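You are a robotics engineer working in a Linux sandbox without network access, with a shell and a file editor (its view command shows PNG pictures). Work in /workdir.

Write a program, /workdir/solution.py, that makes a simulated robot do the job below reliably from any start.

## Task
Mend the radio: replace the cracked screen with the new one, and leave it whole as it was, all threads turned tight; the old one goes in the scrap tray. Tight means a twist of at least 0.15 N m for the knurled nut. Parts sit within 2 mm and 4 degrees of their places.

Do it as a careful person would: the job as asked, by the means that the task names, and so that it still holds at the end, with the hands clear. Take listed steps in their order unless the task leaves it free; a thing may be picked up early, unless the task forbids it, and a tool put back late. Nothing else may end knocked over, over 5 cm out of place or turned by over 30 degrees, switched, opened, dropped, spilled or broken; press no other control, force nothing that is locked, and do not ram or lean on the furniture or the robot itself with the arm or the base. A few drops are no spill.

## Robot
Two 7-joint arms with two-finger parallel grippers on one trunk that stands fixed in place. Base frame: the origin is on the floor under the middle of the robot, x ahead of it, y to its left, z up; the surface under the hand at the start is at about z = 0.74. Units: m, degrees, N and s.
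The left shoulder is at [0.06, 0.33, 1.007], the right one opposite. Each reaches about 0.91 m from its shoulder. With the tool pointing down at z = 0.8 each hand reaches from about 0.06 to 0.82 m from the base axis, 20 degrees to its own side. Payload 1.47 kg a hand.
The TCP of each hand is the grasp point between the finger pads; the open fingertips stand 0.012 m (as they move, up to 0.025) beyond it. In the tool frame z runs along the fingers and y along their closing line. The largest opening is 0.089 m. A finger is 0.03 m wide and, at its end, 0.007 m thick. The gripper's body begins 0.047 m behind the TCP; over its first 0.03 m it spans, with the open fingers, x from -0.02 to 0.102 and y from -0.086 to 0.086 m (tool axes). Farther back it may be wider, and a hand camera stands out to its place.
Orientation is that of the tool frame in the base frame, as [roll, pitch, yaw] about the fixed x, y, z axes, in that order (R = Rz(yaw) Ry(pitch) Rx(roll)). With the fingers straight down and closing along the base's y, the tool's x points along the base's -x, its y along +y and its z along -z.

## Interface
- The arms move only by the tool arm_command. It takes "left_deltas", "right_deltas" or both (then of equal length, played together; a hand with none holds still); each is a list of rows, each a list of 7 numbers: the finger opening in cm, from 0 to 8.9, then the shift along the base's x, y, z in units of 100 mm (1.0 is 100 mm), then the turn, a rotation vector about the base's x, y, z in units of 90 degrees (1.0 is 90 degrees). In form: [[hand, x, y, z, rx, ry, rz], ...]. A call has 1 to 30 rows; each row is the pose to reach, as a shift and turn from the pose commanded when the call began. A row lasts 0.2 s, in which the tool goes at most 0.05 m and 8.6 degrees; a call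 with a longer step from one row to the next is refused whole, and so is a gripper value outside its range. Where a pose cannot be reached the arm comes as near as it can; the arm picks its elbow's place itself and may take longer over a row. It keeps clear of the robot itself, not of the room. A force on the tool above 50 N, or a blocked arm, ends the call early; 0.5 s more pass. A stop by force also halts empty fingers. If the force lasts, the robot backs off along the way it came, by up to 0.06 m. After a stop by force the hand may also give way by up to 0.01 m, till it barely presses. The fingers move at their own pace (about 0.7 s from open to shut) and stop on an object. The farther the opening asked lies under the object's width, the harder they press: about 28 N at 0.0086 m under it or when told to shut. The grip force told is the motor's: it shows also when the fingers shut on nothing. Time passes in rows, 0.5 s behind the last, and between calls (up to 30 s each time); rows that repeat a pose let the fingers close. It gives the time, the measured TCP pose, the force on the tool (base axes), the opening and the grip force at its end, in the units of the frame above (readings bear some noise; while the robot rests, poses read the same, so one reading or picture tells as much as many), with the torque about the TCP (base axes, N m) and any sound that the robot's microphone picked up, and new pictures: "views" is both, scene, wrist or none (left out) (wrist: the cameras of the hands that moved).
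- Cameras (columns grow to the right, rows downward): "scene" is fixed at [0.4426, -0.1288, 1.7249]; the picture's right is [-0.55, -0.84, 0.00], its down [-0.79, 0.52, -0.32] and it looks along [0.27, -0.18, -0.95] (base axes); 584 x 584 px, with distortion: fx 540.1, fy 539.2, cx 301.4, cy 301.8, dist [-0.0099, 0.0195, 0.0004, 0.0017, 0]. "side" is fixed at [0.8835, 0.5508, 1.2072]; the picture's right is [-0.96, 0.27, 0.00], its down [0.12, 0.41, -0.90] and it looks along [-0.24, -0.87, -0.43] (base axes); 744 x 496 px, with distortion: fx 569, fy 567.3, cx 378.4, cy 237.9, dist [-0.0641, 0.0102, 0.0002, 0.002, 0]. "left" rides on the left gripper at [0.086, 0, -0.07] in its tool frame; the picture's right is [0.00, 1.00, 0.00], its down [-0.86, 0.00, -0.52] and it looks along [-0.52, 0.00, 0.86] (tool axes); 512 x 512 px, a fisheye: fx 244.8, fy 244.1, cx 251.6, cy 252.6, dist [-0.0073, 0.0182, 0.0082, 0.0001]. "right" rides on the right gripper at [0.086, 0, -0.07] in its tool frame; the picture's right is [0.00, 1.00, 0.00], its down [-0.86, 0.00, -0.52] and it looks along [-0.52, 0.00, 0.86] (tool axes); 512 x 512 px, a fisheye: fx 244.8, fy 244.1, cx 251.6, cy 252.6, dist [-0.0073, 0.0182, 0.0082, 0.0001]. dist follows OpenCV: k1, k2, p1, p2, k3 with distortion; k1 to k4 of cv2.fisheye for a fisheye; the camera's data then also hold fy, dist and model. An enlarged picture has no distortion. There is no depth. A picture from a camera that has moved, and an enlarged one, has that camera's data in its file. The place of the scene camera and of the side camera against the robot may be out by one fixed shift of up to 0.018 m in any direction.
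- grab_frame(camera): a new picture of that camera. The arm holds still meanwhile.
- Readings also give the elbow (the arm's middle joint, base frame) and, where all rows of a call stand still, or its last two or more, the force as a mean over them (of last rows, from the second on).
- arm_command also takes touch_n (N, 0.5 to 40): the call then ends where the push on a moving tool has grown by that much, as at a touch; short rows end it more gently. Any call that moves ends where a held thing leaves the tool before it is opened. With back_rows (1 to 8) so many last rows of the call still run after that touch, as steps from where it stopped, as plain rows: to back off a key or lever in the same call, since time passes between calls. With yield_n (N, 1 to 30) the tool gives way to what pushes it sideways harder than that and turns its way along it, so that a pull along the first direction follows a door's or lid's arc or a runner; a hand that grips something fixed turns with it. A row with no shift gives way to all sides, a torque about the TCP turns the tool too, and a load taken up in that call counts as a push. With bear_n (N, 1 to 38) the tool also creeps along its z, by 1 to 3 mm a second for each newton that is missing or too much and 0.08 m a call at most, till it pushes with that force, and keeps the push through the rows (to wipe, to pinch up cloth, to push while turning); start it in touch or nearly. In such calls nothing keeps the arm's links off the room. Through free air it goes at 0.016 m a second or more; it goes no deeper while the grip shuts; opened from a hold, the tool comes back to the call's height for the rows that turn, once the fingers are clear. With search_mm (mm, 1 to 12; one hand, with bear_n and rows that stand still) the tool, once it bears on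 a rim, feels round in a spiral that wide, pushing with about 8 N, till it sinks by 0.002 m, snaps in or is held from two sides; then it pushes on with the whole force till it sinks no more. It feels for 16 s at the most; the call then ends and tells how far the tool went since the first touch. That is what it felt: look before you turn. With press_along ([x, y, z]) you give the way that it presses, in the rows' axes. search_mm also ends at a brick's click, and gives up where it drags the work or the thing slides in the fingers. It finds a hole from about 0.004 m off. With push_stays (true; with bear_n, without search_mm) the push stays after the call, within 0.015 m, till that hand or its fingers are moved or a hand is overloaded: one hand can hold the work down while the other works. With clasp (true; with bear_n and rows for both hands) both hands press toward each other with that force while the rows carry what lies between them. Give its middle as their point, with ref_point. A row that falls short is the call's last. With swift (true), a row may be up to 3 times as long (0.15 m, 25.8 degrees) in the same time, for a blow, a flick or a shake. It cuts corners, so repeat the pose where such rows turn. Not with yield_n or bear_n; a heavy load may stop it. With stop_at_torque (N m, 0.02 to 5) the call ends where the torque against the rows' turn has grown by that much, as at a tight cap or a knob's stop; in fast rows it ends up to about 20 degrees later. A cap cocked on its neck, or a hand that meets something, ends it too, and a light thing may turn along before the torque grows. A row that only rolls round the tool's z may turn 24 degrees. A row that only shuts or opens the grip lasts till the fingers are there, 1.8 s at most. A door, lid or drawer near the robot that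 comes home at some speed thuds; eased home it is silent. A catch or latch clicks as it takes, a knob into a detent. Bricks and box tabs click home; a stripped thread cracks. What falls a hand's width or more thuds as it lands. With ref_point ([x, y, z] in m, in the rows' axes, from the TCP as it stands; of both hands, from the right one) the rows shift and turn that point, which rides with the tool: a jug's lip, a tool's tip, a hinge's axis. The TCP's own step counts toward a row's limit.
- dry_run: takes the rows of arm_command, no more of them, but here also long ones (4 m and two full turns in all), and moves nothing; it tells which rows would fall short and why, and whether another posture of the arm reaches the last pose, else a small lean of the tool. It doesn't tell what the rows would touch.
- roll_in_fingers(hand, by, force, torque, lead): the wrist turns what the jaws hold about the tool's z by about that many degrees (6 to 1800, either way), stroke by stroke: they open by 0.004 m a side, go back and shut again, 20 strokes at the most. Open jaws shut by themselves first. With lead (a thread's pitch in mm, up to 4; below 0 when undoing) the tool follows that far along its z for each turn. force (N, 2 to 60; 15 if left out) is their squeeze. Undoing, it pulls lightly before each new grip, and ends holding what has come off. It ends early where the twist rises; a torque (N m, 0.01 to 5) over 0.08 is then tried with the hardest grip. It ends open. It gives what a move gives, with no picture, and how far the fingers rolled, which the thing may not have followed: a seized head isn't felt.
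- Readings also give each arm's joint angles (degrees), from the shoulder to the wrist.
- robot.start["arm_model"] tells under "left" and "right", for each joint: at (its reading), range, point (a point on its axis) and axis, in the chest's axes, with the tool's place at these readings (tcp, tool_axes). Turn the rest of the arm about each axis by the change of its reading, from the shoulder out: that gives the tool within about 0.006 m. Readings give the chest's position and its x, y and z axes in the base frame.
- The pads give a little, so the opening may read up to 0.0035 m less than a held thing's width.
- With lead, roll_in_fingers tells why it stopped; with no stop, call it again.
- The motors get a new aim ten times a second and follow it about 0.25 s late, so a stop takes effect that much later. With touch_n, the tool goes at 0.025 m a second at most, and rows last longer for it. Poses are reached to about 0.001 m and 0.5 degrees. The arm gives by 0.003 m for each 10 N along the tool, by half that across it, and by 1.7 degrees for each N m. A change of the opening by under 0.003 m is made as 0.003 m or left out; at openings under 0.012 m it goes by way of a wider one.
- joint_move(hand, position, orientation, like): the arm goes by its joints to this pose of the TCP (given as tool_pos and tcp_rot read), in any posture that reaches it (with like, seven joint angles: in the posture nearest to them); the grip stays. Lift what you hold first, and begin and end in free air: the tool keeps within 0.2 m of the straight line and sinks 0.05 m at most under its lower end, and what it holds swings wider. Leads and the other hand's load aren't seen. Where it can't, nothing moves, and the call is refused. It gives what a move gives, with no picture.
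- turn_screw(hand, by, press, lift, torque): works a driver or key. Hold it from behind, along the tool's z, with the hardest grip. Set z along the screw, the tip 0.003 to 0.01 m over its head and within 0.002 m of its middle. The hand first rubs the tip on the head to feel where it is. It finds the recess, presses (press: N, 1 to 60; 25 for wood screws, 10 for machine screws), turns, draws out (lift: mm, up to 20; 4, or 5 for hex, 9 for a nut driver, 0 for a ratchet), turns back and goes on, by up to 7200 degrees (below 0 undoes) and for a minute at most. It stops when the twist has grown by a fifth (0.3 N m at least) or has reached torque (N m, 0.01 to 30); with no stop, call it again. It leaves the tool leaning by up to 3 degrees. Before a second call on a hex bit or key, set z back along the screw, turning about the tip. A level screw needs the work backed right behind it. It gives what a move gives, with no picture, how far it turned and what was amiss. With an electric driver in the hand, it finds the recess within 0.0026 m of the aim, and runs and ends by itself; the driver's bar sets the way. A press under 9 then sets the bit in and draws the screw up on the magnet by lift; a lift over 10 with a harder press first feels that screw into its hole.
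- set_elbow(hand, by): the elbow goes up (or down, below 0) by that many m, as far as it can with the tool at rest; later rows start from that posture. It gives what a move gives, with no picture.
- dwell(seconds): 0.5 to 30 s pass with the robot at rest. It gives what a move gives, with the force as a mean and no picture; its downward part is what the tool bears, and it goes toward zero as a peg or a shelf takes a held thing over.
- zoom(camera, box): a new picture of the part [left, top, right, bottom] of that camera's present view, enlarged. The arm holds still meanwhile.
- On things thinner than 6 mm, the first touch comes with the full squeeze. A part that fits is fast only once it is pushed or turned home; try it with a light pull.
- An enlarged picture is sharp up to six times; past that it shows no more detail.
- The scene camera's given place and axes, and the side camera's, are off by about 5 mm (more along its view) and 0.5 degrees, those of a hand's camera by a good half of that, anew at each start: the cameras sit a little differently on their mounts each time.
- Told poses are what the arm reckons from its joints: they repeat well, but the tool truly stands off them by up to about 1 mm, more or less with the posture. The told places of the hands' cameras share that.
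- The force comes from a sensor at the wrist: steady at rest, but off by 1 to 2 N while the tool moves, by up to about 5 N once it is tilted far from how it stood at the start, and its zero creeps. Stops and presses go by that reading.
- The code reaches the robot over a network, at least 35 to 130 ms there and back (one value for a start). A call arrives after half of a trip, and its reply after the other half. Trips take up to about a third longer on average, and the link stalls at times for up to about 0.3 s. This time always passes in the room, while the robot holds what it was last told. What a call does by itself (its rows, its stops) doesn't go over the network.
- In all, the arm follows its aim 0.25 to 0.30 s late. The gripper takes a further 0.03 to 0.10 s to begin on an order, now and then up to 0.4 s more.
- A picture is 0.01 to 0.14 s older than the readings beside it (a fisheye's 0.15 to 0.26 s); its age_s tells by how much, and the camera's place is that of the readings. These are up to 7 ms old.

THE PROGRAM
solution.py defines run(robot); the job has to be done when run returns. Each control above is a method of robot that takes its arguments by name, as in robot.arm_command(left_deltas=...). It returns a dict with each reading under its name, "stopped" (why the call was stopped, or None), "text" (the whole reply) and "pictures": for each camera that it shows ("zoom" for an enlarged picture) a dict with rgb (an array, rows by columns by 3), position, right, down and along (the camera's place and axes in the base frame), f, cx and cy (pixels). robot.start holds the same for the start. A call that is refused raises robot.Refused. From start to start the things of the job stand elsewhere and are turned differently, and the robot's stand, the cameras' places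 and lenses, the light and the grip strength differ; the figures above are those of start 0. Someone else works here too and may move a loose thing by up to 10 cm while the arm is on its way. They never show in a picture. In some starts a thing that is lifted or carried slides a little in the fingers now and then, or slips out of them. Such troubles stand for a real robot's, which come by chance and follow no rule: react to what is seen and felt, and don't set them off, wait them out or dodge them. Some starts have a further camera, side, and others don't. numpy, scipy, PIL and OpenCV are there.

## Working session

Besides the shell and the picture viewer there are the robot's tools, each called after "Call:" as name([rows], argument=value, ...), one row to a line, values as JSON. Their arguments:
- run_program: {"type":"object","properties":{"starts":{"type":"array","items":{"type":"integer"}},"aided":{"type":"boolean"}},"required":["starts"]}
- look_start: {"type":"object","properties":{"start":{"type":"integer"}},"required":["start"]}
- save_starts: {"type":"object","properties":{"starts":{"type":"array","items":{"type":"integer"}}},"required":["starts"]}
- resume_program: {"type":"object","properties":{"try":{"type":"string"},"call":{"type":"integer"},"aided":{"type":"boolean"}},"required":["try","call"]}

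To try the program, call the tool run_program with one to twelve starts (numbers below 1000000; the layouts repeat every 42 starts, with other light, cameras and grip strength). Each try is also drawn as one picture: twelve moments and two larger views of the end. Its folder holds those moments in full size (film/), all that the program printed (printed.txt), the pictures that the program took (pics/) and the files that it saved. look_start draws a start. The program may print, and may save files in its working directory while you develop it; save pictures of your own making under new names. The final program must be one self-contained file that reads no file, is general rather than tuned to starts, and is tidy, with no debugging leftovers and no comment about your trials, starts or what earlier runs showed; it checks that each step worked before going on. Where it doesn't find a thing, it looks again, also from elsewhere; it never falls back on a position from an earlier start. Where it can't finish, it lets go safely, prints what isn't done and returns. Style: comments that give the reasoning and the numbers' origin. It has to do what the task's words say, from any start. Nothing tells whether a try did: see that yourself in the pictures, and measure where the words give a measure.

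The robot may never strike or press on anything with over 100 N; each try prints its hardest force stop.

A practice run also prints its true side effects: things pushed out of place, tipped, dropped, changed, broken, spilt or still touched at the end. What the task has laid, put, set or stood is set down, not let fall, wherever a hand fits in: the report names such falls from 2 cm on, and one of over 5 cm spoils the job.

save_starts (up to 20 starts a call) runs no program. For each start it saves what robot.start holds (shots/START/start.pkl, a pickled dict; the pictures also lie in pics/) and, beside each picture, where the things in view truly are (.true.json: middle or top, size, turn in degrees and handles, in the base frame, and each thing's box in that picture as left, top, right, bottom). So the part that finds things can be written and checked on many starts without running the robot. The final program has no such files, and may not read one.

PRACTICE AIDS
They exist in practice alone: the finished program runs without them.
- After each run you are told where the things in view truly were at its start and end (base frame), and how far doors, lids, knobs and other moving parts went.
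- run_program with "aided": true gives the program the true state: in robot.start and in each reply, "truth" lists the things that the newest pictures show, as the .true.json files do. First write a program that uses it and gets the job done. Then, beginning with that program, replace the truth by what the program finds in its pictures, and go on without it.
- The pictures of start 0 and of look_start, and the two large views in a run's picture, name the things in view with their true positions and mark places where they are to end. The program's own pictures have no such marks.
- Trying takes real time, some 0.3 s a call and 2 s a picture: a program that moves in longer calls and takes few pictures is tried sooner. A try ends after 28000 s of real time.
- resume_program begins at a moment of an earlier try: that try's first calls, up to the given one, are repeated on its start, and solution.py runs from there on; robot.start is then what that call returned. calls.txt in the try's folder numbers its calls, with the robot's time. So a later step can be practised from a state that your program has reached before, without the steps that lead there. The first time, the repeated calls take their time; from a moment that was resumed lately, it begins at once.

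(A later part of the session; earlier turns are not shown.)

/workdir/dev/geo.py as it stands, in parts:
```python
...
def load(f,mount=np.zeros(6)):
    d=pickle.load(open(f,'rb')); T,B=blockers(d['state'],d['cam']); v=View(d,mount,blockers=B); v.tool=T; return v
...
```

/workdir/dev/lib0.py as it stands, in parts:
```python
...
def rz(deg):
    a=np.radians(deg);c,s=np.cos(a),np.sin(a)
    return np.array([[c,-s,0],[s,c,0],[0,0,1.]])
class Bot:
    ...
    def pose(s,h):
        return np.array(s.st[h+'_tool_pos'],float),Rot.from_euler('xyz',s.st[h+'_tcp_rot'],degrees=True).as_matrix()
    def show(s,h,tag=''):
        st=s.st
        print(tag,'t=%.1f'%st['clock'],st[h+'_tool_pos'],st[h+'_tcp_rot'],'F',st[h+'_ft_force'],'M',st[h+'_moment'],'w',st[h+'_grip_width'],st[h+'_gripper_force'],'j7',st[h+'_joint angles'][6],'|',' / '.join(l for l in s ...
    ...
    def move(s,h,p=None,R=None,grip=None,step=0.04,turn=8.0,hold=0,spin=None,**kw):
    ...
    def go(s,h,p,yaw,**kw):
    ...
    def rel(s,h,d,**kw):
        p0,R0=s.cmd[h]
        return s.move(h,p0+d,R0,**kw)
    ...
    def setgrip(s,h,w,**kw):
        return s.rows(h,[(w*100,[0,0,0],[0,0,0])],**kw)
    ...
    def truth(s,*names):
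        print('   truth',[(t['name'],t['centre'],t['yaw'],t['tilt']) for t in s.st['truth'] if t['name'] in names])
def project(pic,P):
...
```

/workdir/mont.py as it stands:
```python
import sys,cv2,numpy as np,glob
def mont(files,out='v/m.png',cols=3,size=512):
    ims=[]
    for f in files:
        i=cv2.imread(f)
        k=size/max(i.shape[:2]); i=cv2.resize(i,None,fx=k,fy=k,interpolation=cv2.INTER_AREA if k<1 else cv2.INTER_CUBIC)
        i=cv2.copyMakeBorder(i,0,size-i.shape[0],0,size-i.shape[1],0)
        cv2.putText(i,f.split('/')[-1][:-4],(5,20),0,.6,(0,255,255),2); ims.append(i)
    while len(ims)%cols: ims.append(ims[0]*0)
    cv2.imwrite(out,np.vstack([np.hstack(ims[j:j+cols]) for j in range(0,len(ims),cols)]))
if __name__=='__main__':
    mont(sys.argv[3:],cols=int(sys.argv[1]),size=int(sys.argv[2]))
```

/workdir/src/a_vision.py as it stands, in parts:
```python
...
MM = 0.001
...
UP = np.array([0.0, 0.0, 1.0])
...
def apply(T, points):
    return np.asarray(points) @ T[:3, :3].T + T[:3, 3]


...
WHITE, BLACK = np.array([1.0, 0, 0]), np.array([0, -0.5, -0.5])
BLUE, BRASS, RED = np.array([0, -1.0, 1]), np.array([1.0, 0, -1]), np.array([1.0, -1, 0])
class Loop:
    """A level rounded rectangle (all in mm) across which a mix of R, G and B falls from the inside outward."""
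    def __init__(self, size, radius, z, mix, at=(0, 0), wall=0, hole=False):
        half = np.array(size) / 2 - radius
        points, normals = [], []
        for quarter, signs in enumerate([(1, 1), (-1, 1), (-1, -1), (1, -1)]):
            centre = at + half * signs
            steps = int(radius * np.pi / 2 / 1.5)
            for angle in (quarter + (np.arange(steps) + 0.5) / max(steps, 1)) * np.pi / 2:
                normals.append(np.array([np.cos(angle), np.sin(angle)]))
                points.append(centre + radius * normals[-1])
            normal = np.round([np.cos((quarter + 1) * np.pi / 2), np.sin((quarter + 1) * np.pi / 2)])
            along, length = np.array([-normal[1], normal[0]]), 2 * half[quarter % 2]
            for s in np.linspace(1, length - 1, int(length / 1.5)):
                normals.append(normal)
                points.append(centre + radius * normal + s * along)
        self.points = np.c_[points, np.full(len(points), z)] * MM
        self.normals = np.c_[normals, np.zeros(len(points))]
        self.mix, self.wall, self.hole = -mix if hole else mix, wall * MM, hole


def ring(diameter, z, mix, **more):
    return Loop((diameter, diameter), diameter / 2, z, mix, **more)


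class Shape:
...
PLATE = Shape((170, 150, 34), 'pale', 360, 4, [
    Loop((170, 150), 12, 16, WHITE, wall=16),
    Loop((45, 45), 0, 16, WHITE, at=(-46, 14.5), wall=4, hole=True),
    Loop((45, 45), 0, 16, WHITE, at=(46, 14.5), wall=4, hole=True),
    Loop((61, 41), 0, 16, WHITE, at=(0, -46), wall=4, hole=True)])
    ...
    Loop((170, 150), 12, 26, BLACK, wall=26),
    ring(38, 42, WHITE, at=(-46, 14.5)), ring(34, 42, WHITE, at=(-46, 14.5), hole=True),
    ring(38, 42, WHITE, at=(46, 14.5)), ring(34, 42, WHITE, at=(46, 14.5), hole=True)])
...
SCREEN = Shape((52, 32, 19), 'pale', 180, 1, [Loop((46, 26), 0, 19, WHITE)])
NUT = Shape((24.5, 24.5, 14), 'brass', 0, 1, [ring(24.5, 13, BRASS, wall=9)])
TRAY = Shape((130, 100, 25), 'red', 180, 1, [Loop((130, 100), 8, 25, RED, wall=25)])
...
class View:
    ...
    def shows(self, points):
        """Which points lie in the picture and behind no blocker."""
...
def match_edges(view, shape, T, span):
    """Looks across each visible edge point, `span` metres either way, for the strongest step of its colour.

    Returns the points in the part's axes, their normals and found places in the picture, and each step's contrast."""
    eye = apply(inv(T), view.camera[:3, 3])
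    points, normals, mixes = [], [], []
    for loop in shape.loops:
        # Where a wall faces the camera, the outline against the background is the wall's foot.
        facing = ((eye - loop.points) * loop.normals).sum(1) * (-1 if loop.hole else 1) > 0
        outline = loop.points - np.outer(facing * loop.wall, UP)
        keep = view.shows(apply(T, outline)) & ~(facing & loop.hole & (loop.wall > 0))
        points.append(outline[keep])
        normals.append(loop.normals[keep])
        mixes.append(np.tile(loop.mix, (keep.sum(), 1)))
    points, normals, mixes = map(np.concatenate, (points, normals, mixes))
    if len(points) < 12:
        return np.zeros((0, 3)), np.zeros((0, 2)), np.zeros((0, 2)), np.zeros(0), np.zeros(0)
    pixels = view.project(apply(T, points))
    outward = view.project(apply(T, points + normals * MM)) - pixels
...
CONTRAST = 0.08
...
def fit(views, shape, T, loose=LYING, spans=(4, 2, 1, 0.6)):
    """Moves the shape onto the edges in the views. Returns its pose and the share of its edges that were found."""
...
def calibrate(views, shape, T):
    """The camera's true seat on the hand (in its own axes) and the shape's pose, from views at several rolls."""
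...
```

View /workdir/v/m.png

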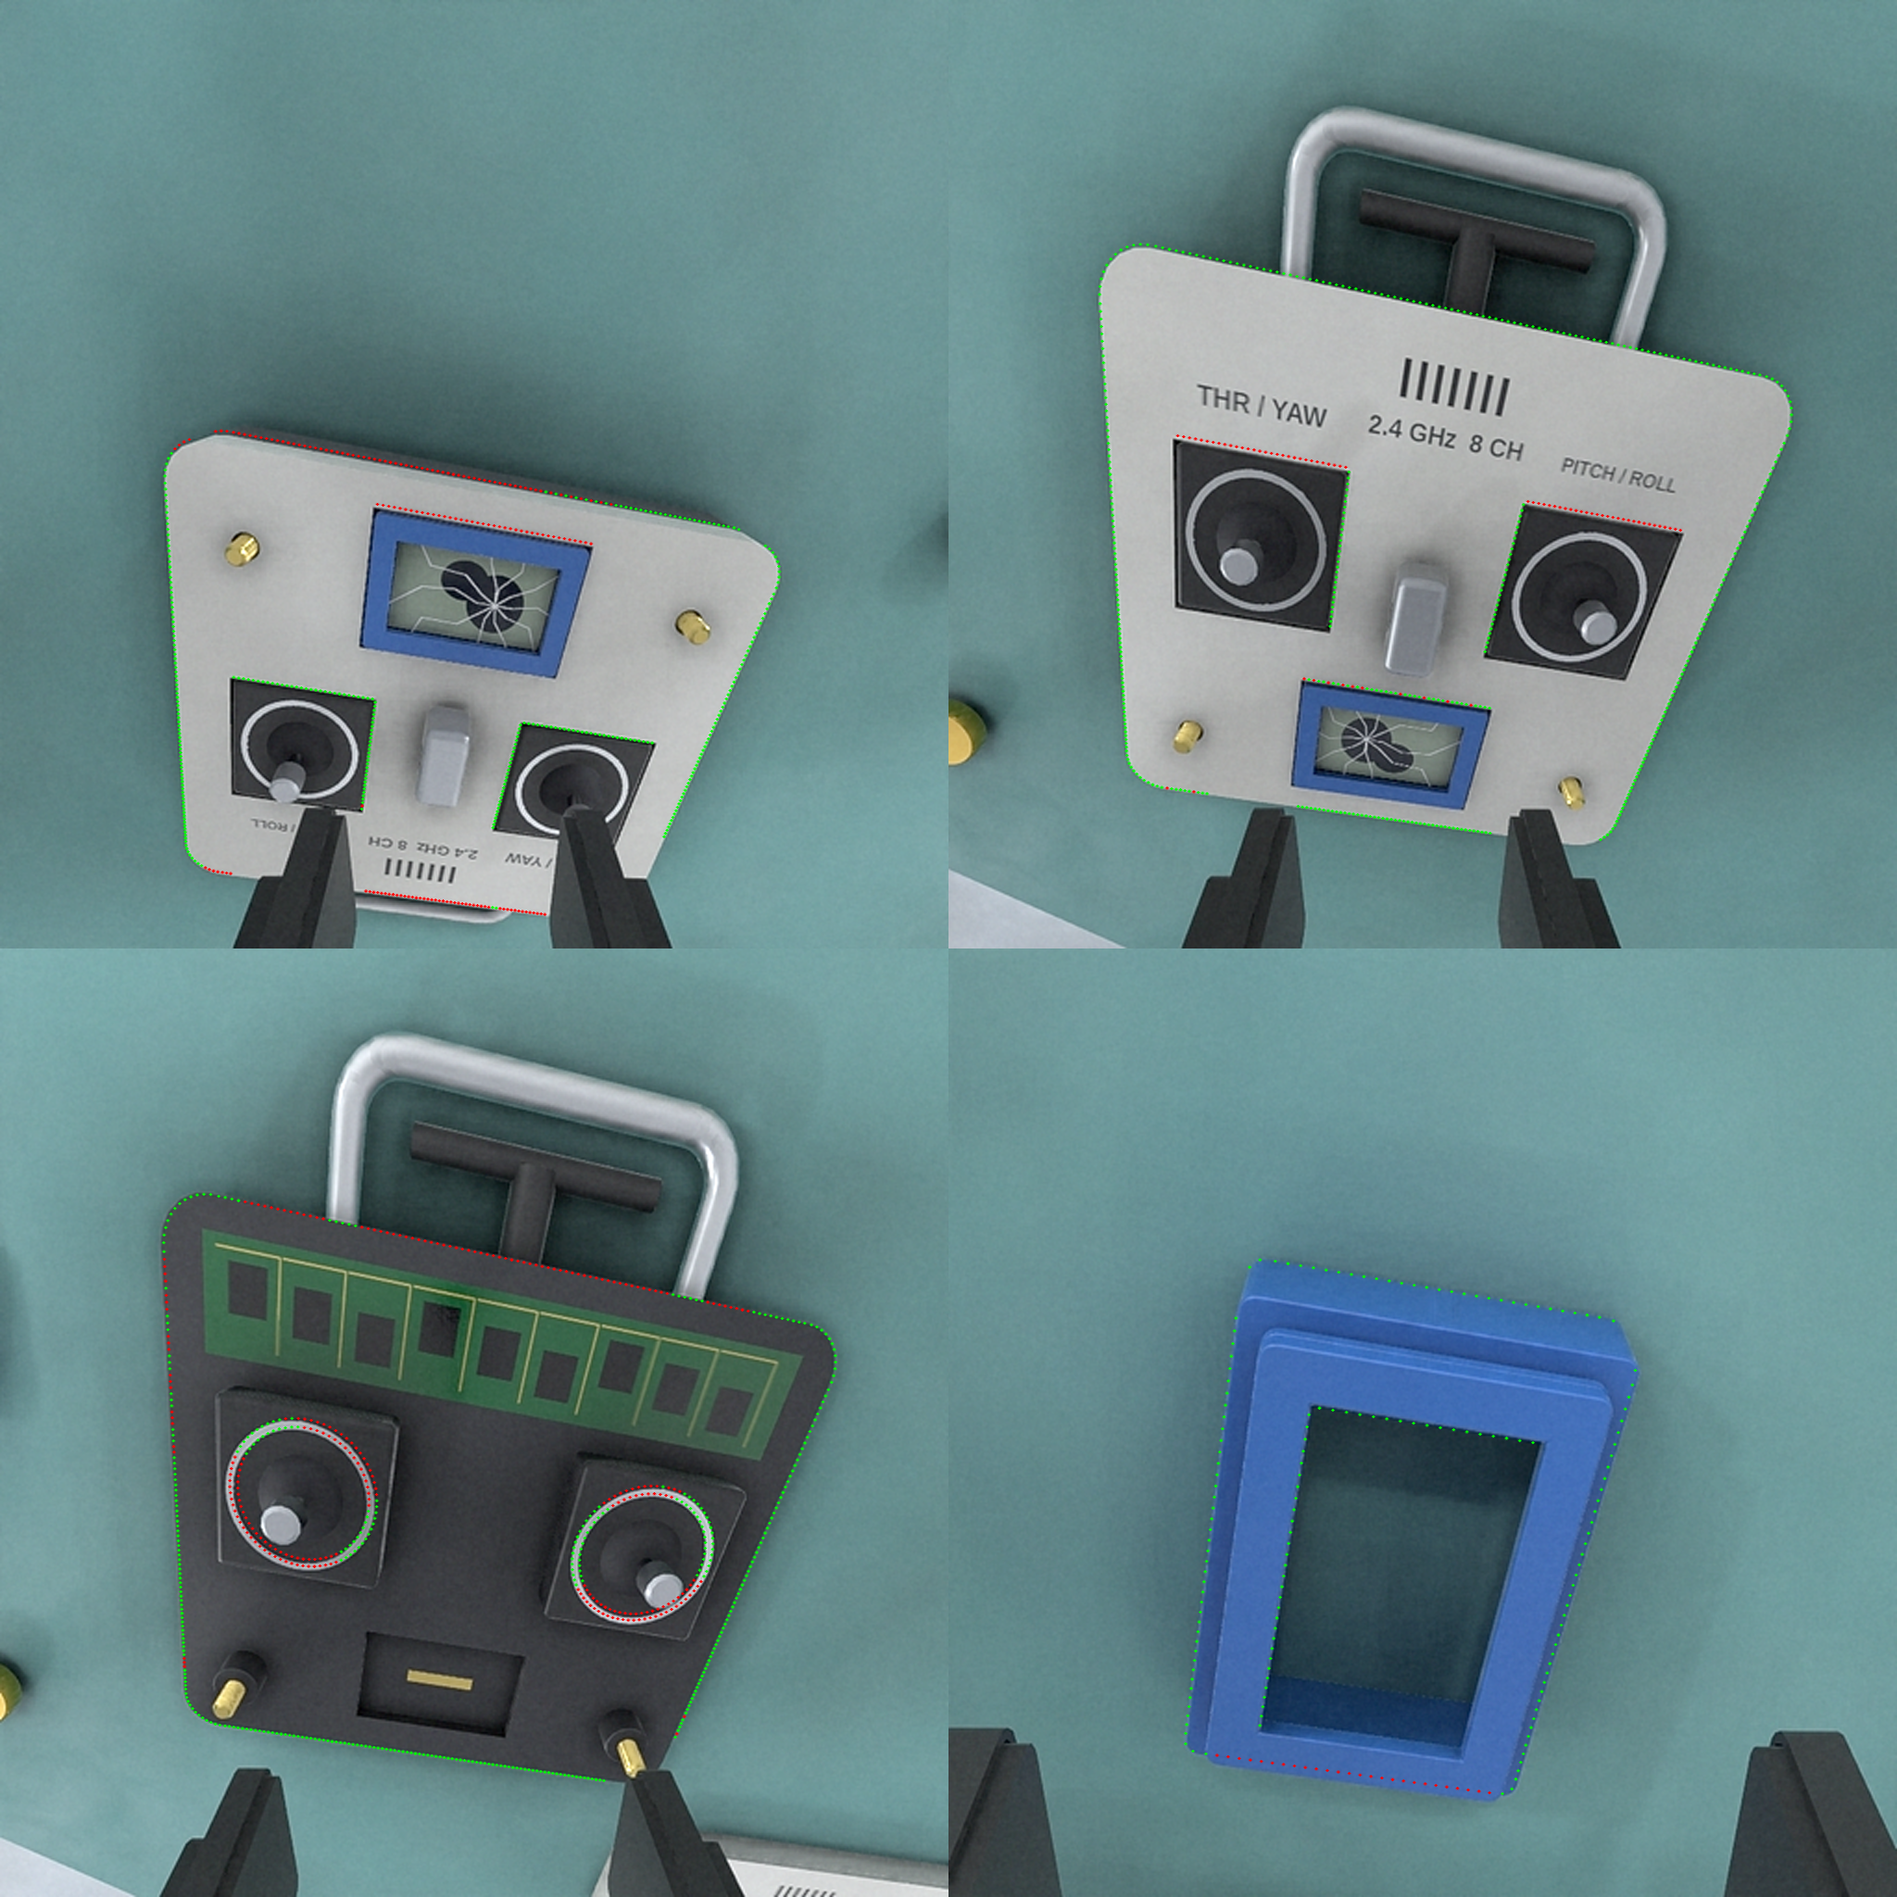

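```bash
cd /workdir; cat > dev/e13.py <<'EOF'
def run(robot):
    b=Bot(robot); h='right'
    yaw=-63.2; R=rz(yaw); c=np.array([.6153,-.3267,.74])
    def box(ctr,r):
        p,Rt=b.pose(h); al=np.array([-.5194,0,.8545]); dn=np.array([-.8545,0,-.5194])
        pic=dict(position=p+Rt@[.086,0,-.07],right=Rt[:,1],down=Rt@dn,along=Rt@al,f=244.8,cx=251.6,cy=252.6,model='fisheye',dist=[0,0,0,0])
        a=np.linspace(0,6.28,24); uv=project(pic,ctr+np.c_[np.cos(a),np.sin(a),0*a]*r); lo,hi=uv.min(0),uv.max(0); m=(lo+hi)/2; s=max(hi-lo)/2
        return np.clip([*(m-s),*(m+s)],0,512)
    def top(tag,ctr,r,H,yaws,off=.086,twice=False):
        for k,a in enumerate(yaws):
            b.go(h,ctr+[0,0,H-.07]-rz(a)@[off,0,0],a)
            if twice: b.pic(h,tag+'early%d'%k,box(ctr,r))
            b.rel(h,[0,0,0],hold=2); b.pic(h,tag+str(k),box(ctr,r))
    def lift(d):
        for k in range(4): r=b.rel(h,[0,0,d/4],step=.01,hold=1)
        b.show(h,'lifted')
    Y=np.array([-90,0,90,180])+yaw+90-25
    top('A',c+[0,0,.042],.12,.19,Y,twice=True)
    top('Ar',c+[0,0,.042],.12,.19,Y[::-1],off=0)
    top('N',np.array([.46,-.219,.754]),.03,.14,[-60,60])
    top('S',np.array([.694,-.12,.759]),.045,.14,[-20,70])
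    top('T',np.array([.789,.009,.765]),.09,.2,[25],off=.15)
    lug=c+R@[0,.004,0]
    b.go(h,lug+[0,0,.13],yaw+90,grip=.035)
    b.move(h,lug+[0,0,.070],step=.02); b.setgrip(h,0); b.show(h,'grip'); b.pic(h,'plg',[96,60,416,380]); lift(.056)
    b.pic(h,'plh',[96,60,416,380]); b.pic(h,'plf'); b.truth('face plate','radio body')
    pk=np.array([.53,-.57,.74])
    b.move(h,pk+[0,0,.126]); b.move(h,pk+[0,0,.055],step=.02)
    b.move(h,pk+[0,0,.035],step=.003,touch_n=3); b.show(h,'down'); b.setgrip(h,.035)
    b.rel(h,[0,0,.09])
    top('B',pk+[0,0,.016],.12,.19,[-100,0,80])
    top('C',c+[0,0,.03],.12,.19,[90,0,-90])
    fr=c+R@[0,-.046,0]
    top('Fr',fr+[0,0,.043],.05,.14,[-63,27,117])
    b.go(h,fr+[0,0,.11],yaw+180,grip=.062)
    b.move(h,fr+[0,0,.052],step=.02); b.setgrip(h,0); b.show(h,'grip'); b.pic(h,'frg',[156,190,346,380]); lift(.05); b.pic(h,'frh',[156,190,346,380])
    pk=np.array([.56,-.15,.74])
    b.move(h,pk+[0,0,.11]); b.move(h,pk+[0,0,.04],step=.02)
    b.move(h,pk+[0,0,.015],step=.003,touch_n=3); b.show(h,'down'); b.setgrip(h,.062)
    b.rel(h,[0,0,.07])
    top('D',pk+[0,0,.0175],.05,.14,[117,27,-63])
    top('E',fr+[0,0,.04],.045,.14,[-63,27,117])
    b.go(h,fr+[0,0,.11],yaw+180,grip=.05)
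    b.move(h,fr+[0,0,.053],step=.02); b.setgrip(h,0); b.show(h,'grip'); b.pic(h,'scg',[166,200,336,370]); lift(.05); b.pic(h,'sch',[166,200,336,370])
    pk=np.array([.56,-.04,.74])
    b.move(h,pk+[0,0,.11]); b.move(h,pk+[0,0,.045],step=.02)
    b.move(h,pk+[0,0,.015],step=.003,touch_n=3); b.show(h,'down'); b.setgrip(h,.05)
    b.rel(h,[0,0,.07])
    top('G',c+[0,0,.03],.12,.19,Y[::-1])
    pk=np.array([.46,-.2193,.74])
    b.go(h,pk+[0,0,.11],27,grip=.04); b.move(h,pk+[0,0,.028],step=.02); b.setgrip(h,.01); b.show(h,'grip'); b.pic(h,'ng',[196,230,306,340]); lift(.04); b.pic(h,'nh',[196,230,306,340])
    b.move(h,pk+[0,0,.015],step=.003,touch_n=3); b.show(h,'down'); b.setgrip(h,.04); b.rel(h,[0,0,.07])
EOF
cat dev/lib0.py dev/e13.py > solution.py
```

```text
(no output)
```

Call:
resume_program(try="runs/010_start0", call=109, aided=true)

```text
start 0: the program ran to its end; ended at 410 s after 155 calls; force stops 0; side effects: none; picture: runs/019_start0/film.png
truly, at the start (base frame, m): radio body middle [0.633, -0.318, 0.773], turned -63.0 degrees; new screen middle [0.694, -0.12, 0.749], turned -157.0 degrees; screen frame middle [0.574, -0.348, 0.775], turned -63.0 degrees; face plate middle [0.615, -0.327, 0.783], turned -63.0 degrees; knurled nut middle [0.541, -0.293, 0.789], turned -63.0 degrees; knurled nut middle [0.6, -0.407, 0.789], turned -63.0 degrees; cracked screen middle [0.574, -0.348, 0.77], turned -63.0 degrees; scrap top [0.789, 0.009, 0.744], turned -90.0 degrees; scrap tray middle [0.789, 0.009, 0.752], turned -90.0 degrees
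truly, at the end (base frame, m): radio body middle [0.632, -0.317, 0.773], turned -63.0 degrees; new screen middle [0.694, -0.12, 0.749], turned -157.0 degrees; screen frame middle [0.56, -0.15, 0.749], turned -63.0 degrees; face plate middle [0.526, -0.572, 0.757], turned -63.0 degrees; knurled nut middle [0.461, -0.218, 0.747], turned 27.0 degrees; knurled nut middle [0.46, -0.149, 0.747], turned 21.0 degrees; cracked screen middle [0.56, -0.039, 0.749], turned -63.0 degrees; scrap top [0.789, 0.009, 0.744], turned -90.0 degrees; scrap tray middle [0.789, 0.009, 0.752], turned -90.0 degrees
grip t=258.9 [0.6191, -0.3244, 0.8098] [-179.8, 0.1, 26.6] F [-0.3, 0.0, 0.0] M [-0.05, 0.19, 0.1] w 0.0141 28.0 j7 -13.4 | 
lifted t=264.1 [0.6189, -0.3252, 0.8665] [-179.8, 0.1, 26.5] F [0.6, 0.4, -0.7] M [-0.07, 0.08, 0.0] w 0.0141 28.5 j7 -15.9 | 
   truth [('radio body', [0.632, -0.317, 0.773], -63.0, 0), ('face plate', [0.615, -0.327, 0.839], -63.0, 0)]
down t=271.3 [0.5305, -0.5705, 0.7838] [-179.9, 0.1, 26.6] F [1.0, 0.4, -0.1] M [-0.03, 0.15, 0.0] w 0.0141 27.7 j7 -43.3 | stopped in row 6 (right hand): the force on the tool changed by as much as was asked; the commanded pose now lies on the row's line, as far along as the tool got
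grip t=316.7 [0.5739, -0.3475, 0.7918] [-179.8, 0.1, 116.7] F [0.7, 0.4, 0.0] M [-0.07, 0.11, 0.0] w 0.0451 27.7 j7 -106.5 | 
lifted t=321.9 [0.5744, -0.347, 0.8421] [-179.8, 0.1, 116.7] F [0.8, 0.4, -0.3] M [-0.07, 0.11, -0.01] w 0.0451 27.7 j7 -109.3 | 
down t=327.4 [0.5608, -0.1507, 0.7658] [-179.7, 0.1, 116.7] F [0.5, 0.4, 0.0] M [-0.08, 0.08, 0.0] w 0.0451 27.5 j7 -80.2 | stopped in row 7 (right hand): the force on the tool changed by as much as was asked; the commanded pose now lies on the row's line, as far along as the tool got
grip t=360.0 [0.5739, -0.3477, 0.793] [-180.0, -0.1, 116.8] F [-0.5, -0.1, 0.6] M [-0.09, 0.1, 0.03] w 0.0318 27.2 j7 -74.0 | 
lifted t=365.2 [0.5738, -0.3475, 0.8425] [-180.0, -0.1, 116.7] F [0.5, 0.4, -0.5] M [-0.07, 0.09, -0.01] w 0.0318 27.8 j7 -74.9 | 
down t=372.7 [0.5599, -0.0395, 0.7724] [-180.0, -0.1, 116.7] F [0.5, 0.6, 0.1] M [-0.11, 0.07, 0.0] w 0.0318 27.7 j7 -47.3 | stopped in row 7 (right hand): the force on the tool changed by as much as was asked; the commanded pose now lies on the row's line, as far along as the tool got
grip t=399.0 [0.4597, -0.219, 0.7675] [-179.8, 0.1, 26.8] F [0.5, 0.4, 0.1] M [-0.07, 0.07, -0.01] w 0.0241 27.8 j7 37.2 | 
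lifted t=404.2 [0.46, -0.2191, 0.8076] [-179.8, 0.1, 26.7] F [0.5, 0.4, -0.2] M [-0.08, 0.08, 0.01] w 0.0241 28.3 j7 35.0 | 
down t=408.2 [0.4601, -0.2189, 0.7663] [-179.8, 0.1, 26.7] F [0.4, 0.5, 0.4] M [-0.1, 0.06, 0.01] w 0.0237 27.3 j7 37.1 | stopped in row 16 (right hand): the force on the tool changed by as much as was asked; the commanded pose now lies on the row's line, as far along as the tool got
```

```bash
cd /workdir; D=$(ls -d runs/*|tail -1); echo $D; python mont.py 5 380 $D/{A1,Ar1,N0,S0,T0,plg,plh,B1,C1,Fr0,frh,D0,E0,sch,G1,ng,nh,plf}.png
```

```text
runs/019_start0
```

View /workdir/v/m.png

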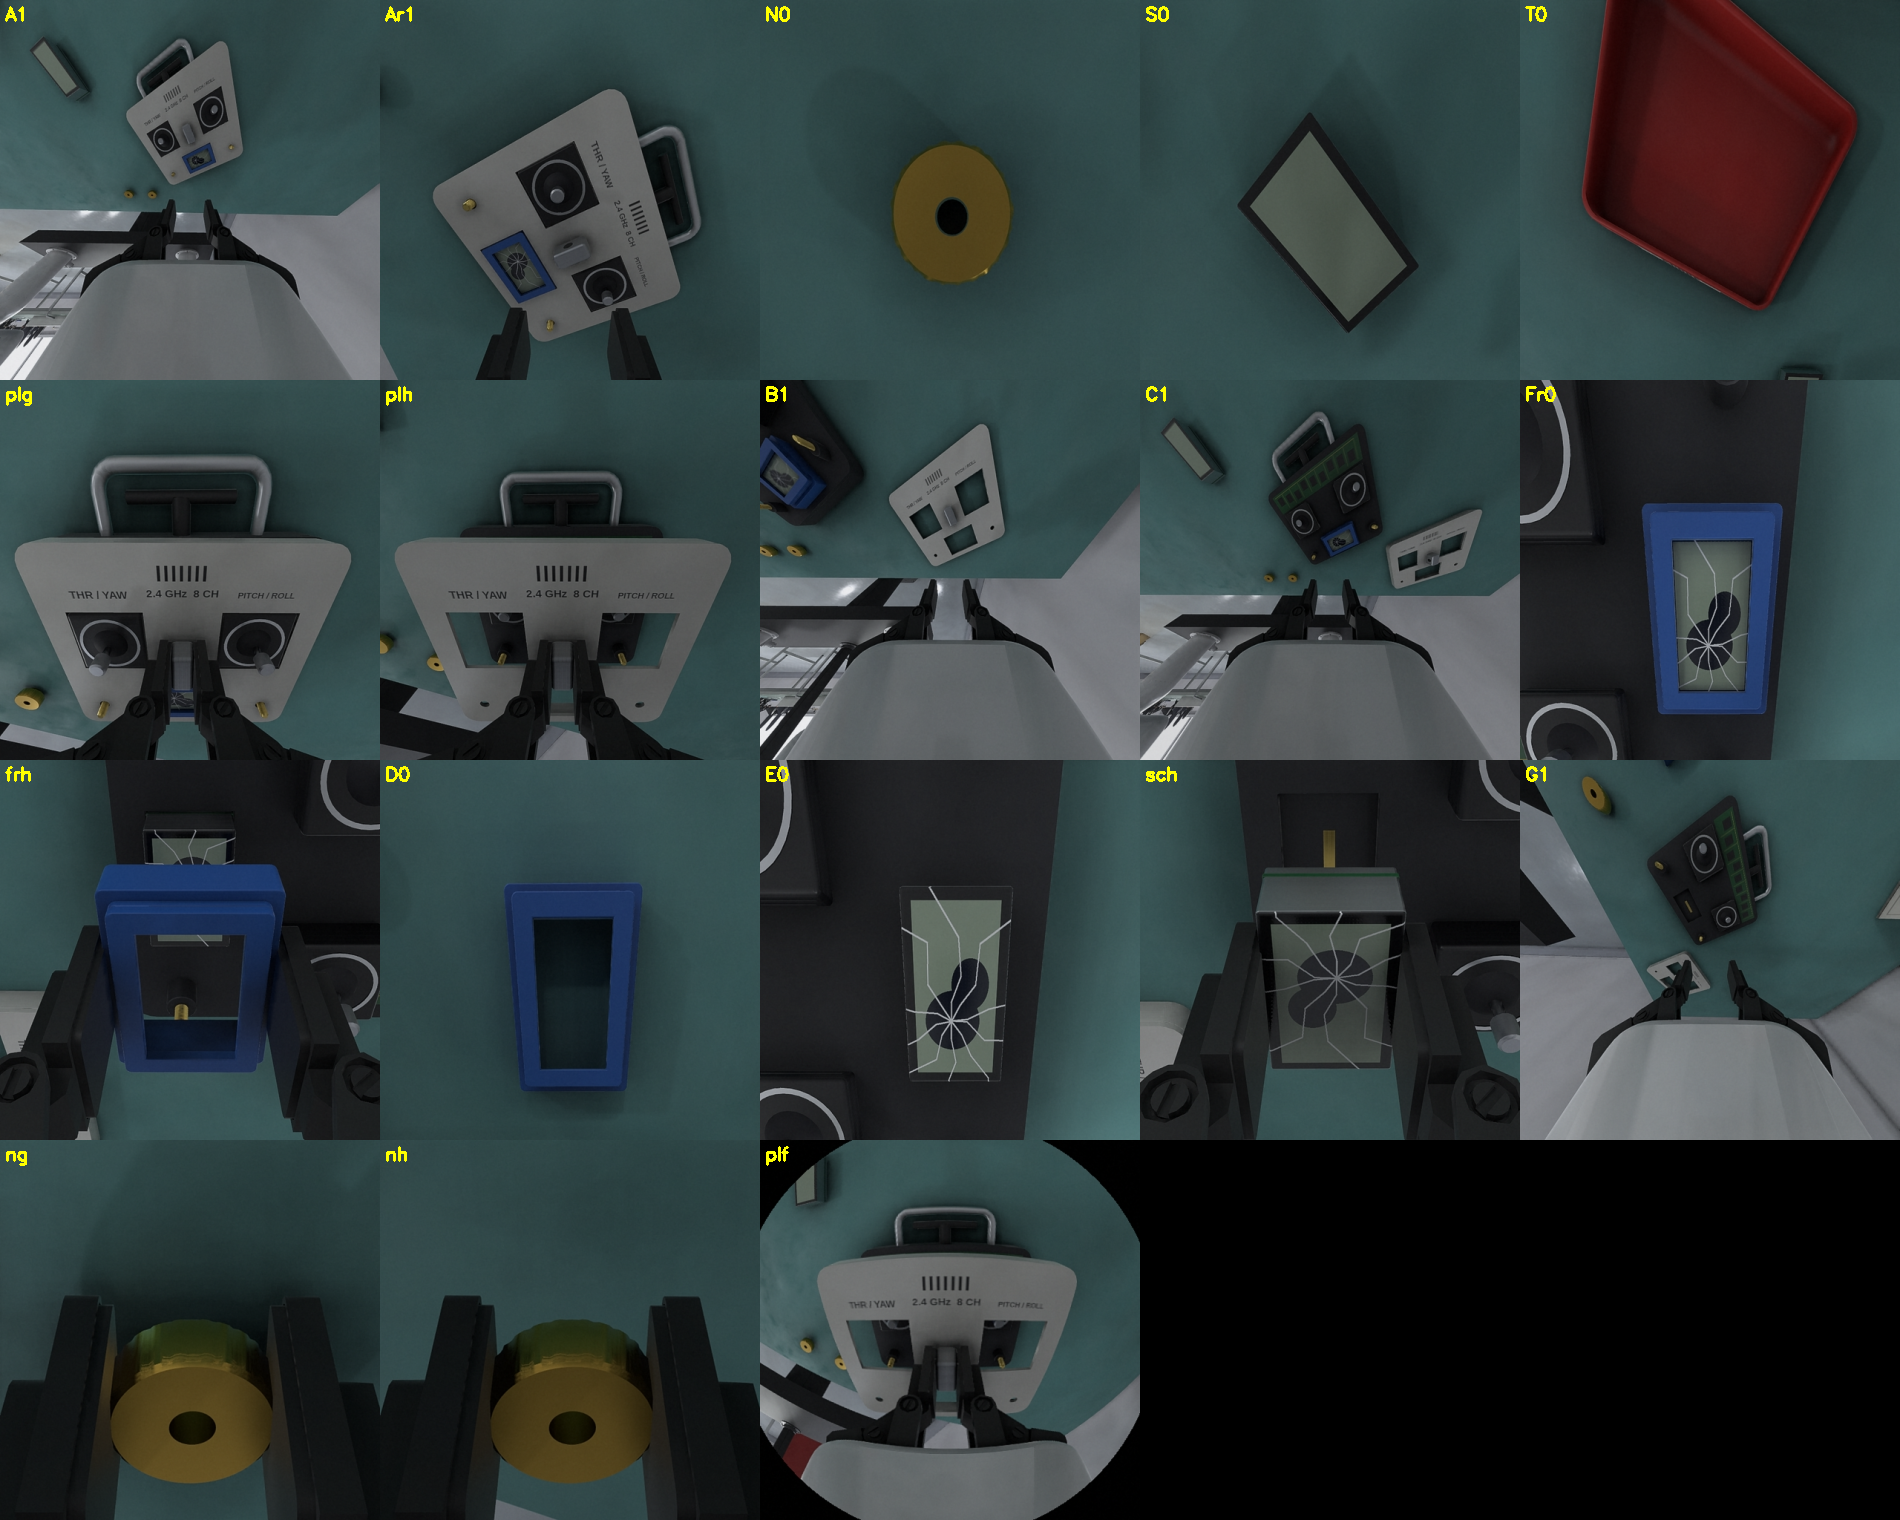

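```bash
cd /workdir; python - <<'EOF'
import re
s=open('src/a_vision.py').read()
s=s.replace("""        self.mix, self.wall, self.hole = -mix if hole else mix, wall * MM, hole""","""        self.mix, self.wall, self.hole = -mix if hole else mix, wall, hole
        self.spec = (size, radius, z, at)""")
s=s.replace("""        outline = loop.points - np.outer(facing * loop.wall, UP)
        keep = view.shows(apply(T, outline)) & ~(facing & loop.hole & (loop.wall > 0))""","""        outline = loop.points - np.outer(facing * (loop.wall or 0) * MM, UP)
        keep = view.shows(apply(T, outline)) & ~(facing & (loop.wall is None))""")
s=s.replace("wall=4, hole=True","wall=None, hole=True").replace("(-46, 14.5)","(-46, 14)").replace("(46, 14.5)","(46, 14)").replace("ring(38, 42","ring(38, 43.5").replace("ring(34, 42","ring(34, 43.5")
s=s.replace("[ring(24.5, 13, BRASS, wall=9)]","[ring(24, 14, BRASS, wall=None), ring(6.6, 14, BRASS, hole=True)]")
s=s.replace("steps = int(radius * np.pi / 2 / 1.5)","steps = int(radius * np.pi / 2 / 1.0)")
open('src/a_vision.py','w').write(s)
EOF
cat > dev/geo2.py <<'EOF'
from geo import *
import a_vision
D='runs/019_start0/'
for n in('A1','Ar1','N0','plh','sch'):
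    d=pickle.load(open(D+n+'.pkl','rb')); print(n,d['box'] if d['box'] is None else np.round(d['box']),d['f'],d['cx'],d['cy'],d['rgb'].shape,d.get('age_s'))
vs=[load(D+'Ar%d.pkl'%k) for k in range(4)]
mount,T,med=calibrate(vs,PLATE,pose(.6143,-.3264,.766,-63)); print('mount',mount[:3]*1000,np.degrees(mount[3:]),show(T),med)
m2,T2,med=calibrate([load(D+'A%d.pkl'%k) for k in range(4)],PLATE,pose(.6143,-.3264,.766,-63)); print('mount',m2[:3]*1000,np.degrees(m2[3:]),show(T2),med)
for n in ['Ar%d'%k for k in range(4)]+['A%d'%k for k in range(4)]+['Aearly%d'%k for k in range(4)]:
    v=load(D+n+'.pkl',mount); P,q=fit([v],PLATE,T); print(n,show(P),'%.2f'%q)
def loopfit(items,loop,free=(1,1,1,1,1)):
    "items: (view,T); returns fitted size, at, z"
    size,radius,z,at=loop.spec; x=np.array([*size,*at,z],float); isring=radius*2==size[0]
    for span in(2,1.2,.8):
        L=Loop(x[:2],x[0]/2 if isring else radius,x[4],-loop.mix if loop.hole else loop.mix,at=x[2:4],wall=loop.wall,hole=loop.hole); one=Shape((1,1,1),'',0,1,[L])
        M=[(v,T,match_edges(v,one,T,span*MM)) for v,T in items]; x0=x.copy()
        def mis(d):
            r=[d*[.02 if f else 100 for f in free]]
            for v,T,(P,ac,fo,c,off) in M:
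                if not len(P): continue
                Q=P.copy(); k=(x0[:2]+(d[:2] if not isring else d[0]))/x0[:2]; Q[:,:2]=(P[:,:2]-x0[2:4]*MM)*k+(x0[2:4]+d[2:4])*MM; Q[:,2]+=d[4]*MM
                r.append(((v.project(apply(T,Q))-fo)*ac).sum(1)[c>CONTRAST])
            return np.concatenate(r)
        d=least_squares(mis,np.zeros(5),loss='cauchy',f_scale=.5).x
        if isring: d[1]=d[0]
        x=x0+d
    return x,np.median(abs(mis(d)))
def dims(names,sh,T0,ref=None,free=(1,1,1,1,1),Ts=None,loops=None):
    items=[]
    for n in names:
        v=load(n if '/' in n else D+n+'.pkl',mount); P,q=fit([v],ref or sh,T0); items.append((v,P)); print('  ',n,show(P),'%.2f'%q)
    for l in loops or sh.loops: print('   loop',l.spec,'->',*loopfit(items,l,free))
print('plate'); dims(['Ar%d'%k for k in range(4)]+['A%d'%k for k in range(4)],PLATE,T)
print('rings with the plate on'); dims(['Ar%d'%k for k in range(4)]+['A%d'%k for k in range(4)],PLATE,T,loops=[ring(38,17.5,WHITE,at=(s*46,14)) for s in(-1,1)]+[ring(34,17.5,WHITE,at=(s*46,14),hole=True) for s in(-1,1)]+[Loop((46,26),0,17.5,BLUE,at=(0,-46),wall=2,hole=True)])
print('parked'); dims(['B0','B1','B2'],PLATE,pose(.526,-.572,.74,-63),free=(1,1,1,1,0))
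pickle.dump((mount,T),open('dev/mount.pkl','wb'))
EOF
python dev/geo2.py
```

```text
A1 [107.   0. 395. 263.] 119.4 255.8 255.8 (512, 512, 3) 0.217
Ar1 [121.  67. 383. 329.] 338.6 254.8 378.7 (512, 512, 3) 0.218
N0 [196.  66. 304. 173.] 795.2 262.8 780.9 (512, 512, 3) 0.212
plh [ 96  60 416 380] 254.9 245.9 324.0 (512, 512, 3) 0.241
sch [166 200 336 370] 648.8 257.9 152.5 (512, 512, 3) 0.214
mount [ 0.21 -0.37  1.25] [-0.43  0.02 -0.11] (615.48 -326.35 766.00) rpy [  0.     0.   -62.89] 0.1436226052140372
mount [0.71 0.03 1.12] [-0.37  5.16 -8.73] (615.37 -326.50 766.00) rpy [  0.    0.  -52.9] 0.11573716687994284
Ar0 (615.28 -326.48 766.00) rpy [  0.     0.   -62.88] 0.99
Ar1 (615.55 -326.36 766.00) rpy [  0.     0.   -62.89] 1.00
Ar2 (615.51 -326.37 766.00) rpy [  0.    0.  -62.9] 1.00
Ar3 (615.50 -326.20 766.00) rpy [  0.     0.   -62.89] 1.00
A0 (615.61 -326.09 766.00) rpy [  0.     0.   -62.98] 0.96
A1 (615.57 -326.35 766.00) rpy [  0.     0.   -62.97] 0.89
A2 (615.52 -326.35 766.00) rpy [  0.     0.   -62.89] 0.98
A3 (615.18 -326.49 766.00) rpy [  0.     0.   -62.86] 0.99
Aearly0 (615.68 -325.39 766.00) rpy [  0.    0.  -63.2] 0.96
Aearly1 (615.19 -327.60 766.00) rpy [  0.     0.   -63.19] 0.88
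Aearly2 (615.65 -327.36 766.00) rpy [  0.     0.   -62.97] 0.94
Aearly3 (615.48 -326.21 766.00) rpy [  0.     0.   -62.92] 0.96
plate
   Ar0 (615.28 -326.48 766.00) rpy [  0.     0.   -62.88] 0.99
   Ar1 (615.55 -326.36 766.00) rpy [  0.     0.   -62.89] 1.00
   Ar2 (615.51 -326.37 766.00) rpy [  0.    0.  -62.9] 1.00
   Ar3 (615.50 -326.20 766.00) rpy [  0.     0.   -62.89] 1.00
   A0 (615.61 -326.09 766.00) rpy [  0.     0.   -62.98] 0.96
   A1 (615.57 -326.35 766.00) rpy [  0.     0.   -62.97] 0.89
   A2 (615.52 -326.35 766.00) rpy [  0.     0.   -62.89] 0.98
   A3 (615.18 -326.49 766.00) rpy [  0.     0.   -62.86] 0.99
   loop ((170, 150), 12, 16, (0, 0)) -> [169.99 149.98  -0.01   0.    15.98] 0.10785412286542652
   loop ((45, 45), 0, 16, (-46, 14)) -> [ 45.11  45.15 -45.93  13.99  16.08] 0.06255029673850132
   loop ((45, 45), 0, 16, (46, 14)) -> [44.95 45.05 46.05 14.01 15.65] 0.07327589598703914
   loop ((61, 41), 0, 16, (0, -46)) -> [ 60.86  40.98   0.02 -45.98  16.18] 0.06242705476110896
rings with the plate on
   Ar0 (615.28 -326.48 766.00) rpy [  0.     0.   -62.88] 0.99
   Ar1 (615.55 -326.36 766.00) rpy [  0.     0.   -62.89] 1.00
   Ar2 (615.51 -326.37 766.00) rpy [  0.    0.  -62.9] 1.00
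   Ar3 (615.50 -326.20 766.00) rpy [  0.     0.   -62.89] 1.00
   A0 (615.61 -326.09 766.00) rpy [  0.     0.   -62.98] 0.96
   A1 (615.57 -326.35 766.00) rpy [  0.     0.   -62.97] 0.89
   A2 (615.52 -326.35 766.00) rpy [  0.     0.   -62.89] 0.98
   A3 (615.18 -326.49 766.00) rpy [  0.     0.   -62.86] 0.99
   loop ((38, 38), 19.0, 17.5, (-46, 14)) -> [ 38.21  38.21 -46.01  14.06  17.65] 0.15238836054398308
   loop ((38, 38), 19.0, 17.5, (46, 14)) -> [38.23 38.23 45.93 13.92 17.5 ] 0.15134603592147092
   loop ((34, 34), 17.0, 17.5, (-46, 14)) -> [ 33.98  33.98 -46.07  14.07  17.58] 0.19072778920316763
   loop ((34, 34), 17.0, 17.5, (46, 14)) -> [33.96 33.96 45.97 13.94 17.37] 0.19803934620911126
   loop ((46, 26), 0, 17.5, (0, -46)) -> [ 46.38  26.51  -0.09 -45.96  17.79] 0.16140729594760425
parked
   B0 (527.22 -571.77 740.00) rpy [  0.     0.   -63.64] 0.99
   B1 (527.38 -572.40 740.00) rpy [  0.     0.   -63.63] 0.97
   B2 (527.60 -572.15 740.00) rpy [  0.     0.   -63.55] 0.99
   loop ((170, 150), 12, 16, (0, 0)) -> [169.76 149.77   0.     0.07  16.  ] 0.06673186086750547
   loop ((45, 45), 0, 16, (-46, 14)) -> [ 45.03  44.86 -45.91  11.11  16.  ] 0.0967274092046143
   loop ((45, 45), 0, 16, (46, 14)) -> [45.   45.   46.   14.19 16.  ] 0.08625989416190384
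   loop ((61, 41), 0, 16, (0, -46)) -> [ 61.09  40.9    1.92 -46.19  16.  ] 0.06872597885303107
```

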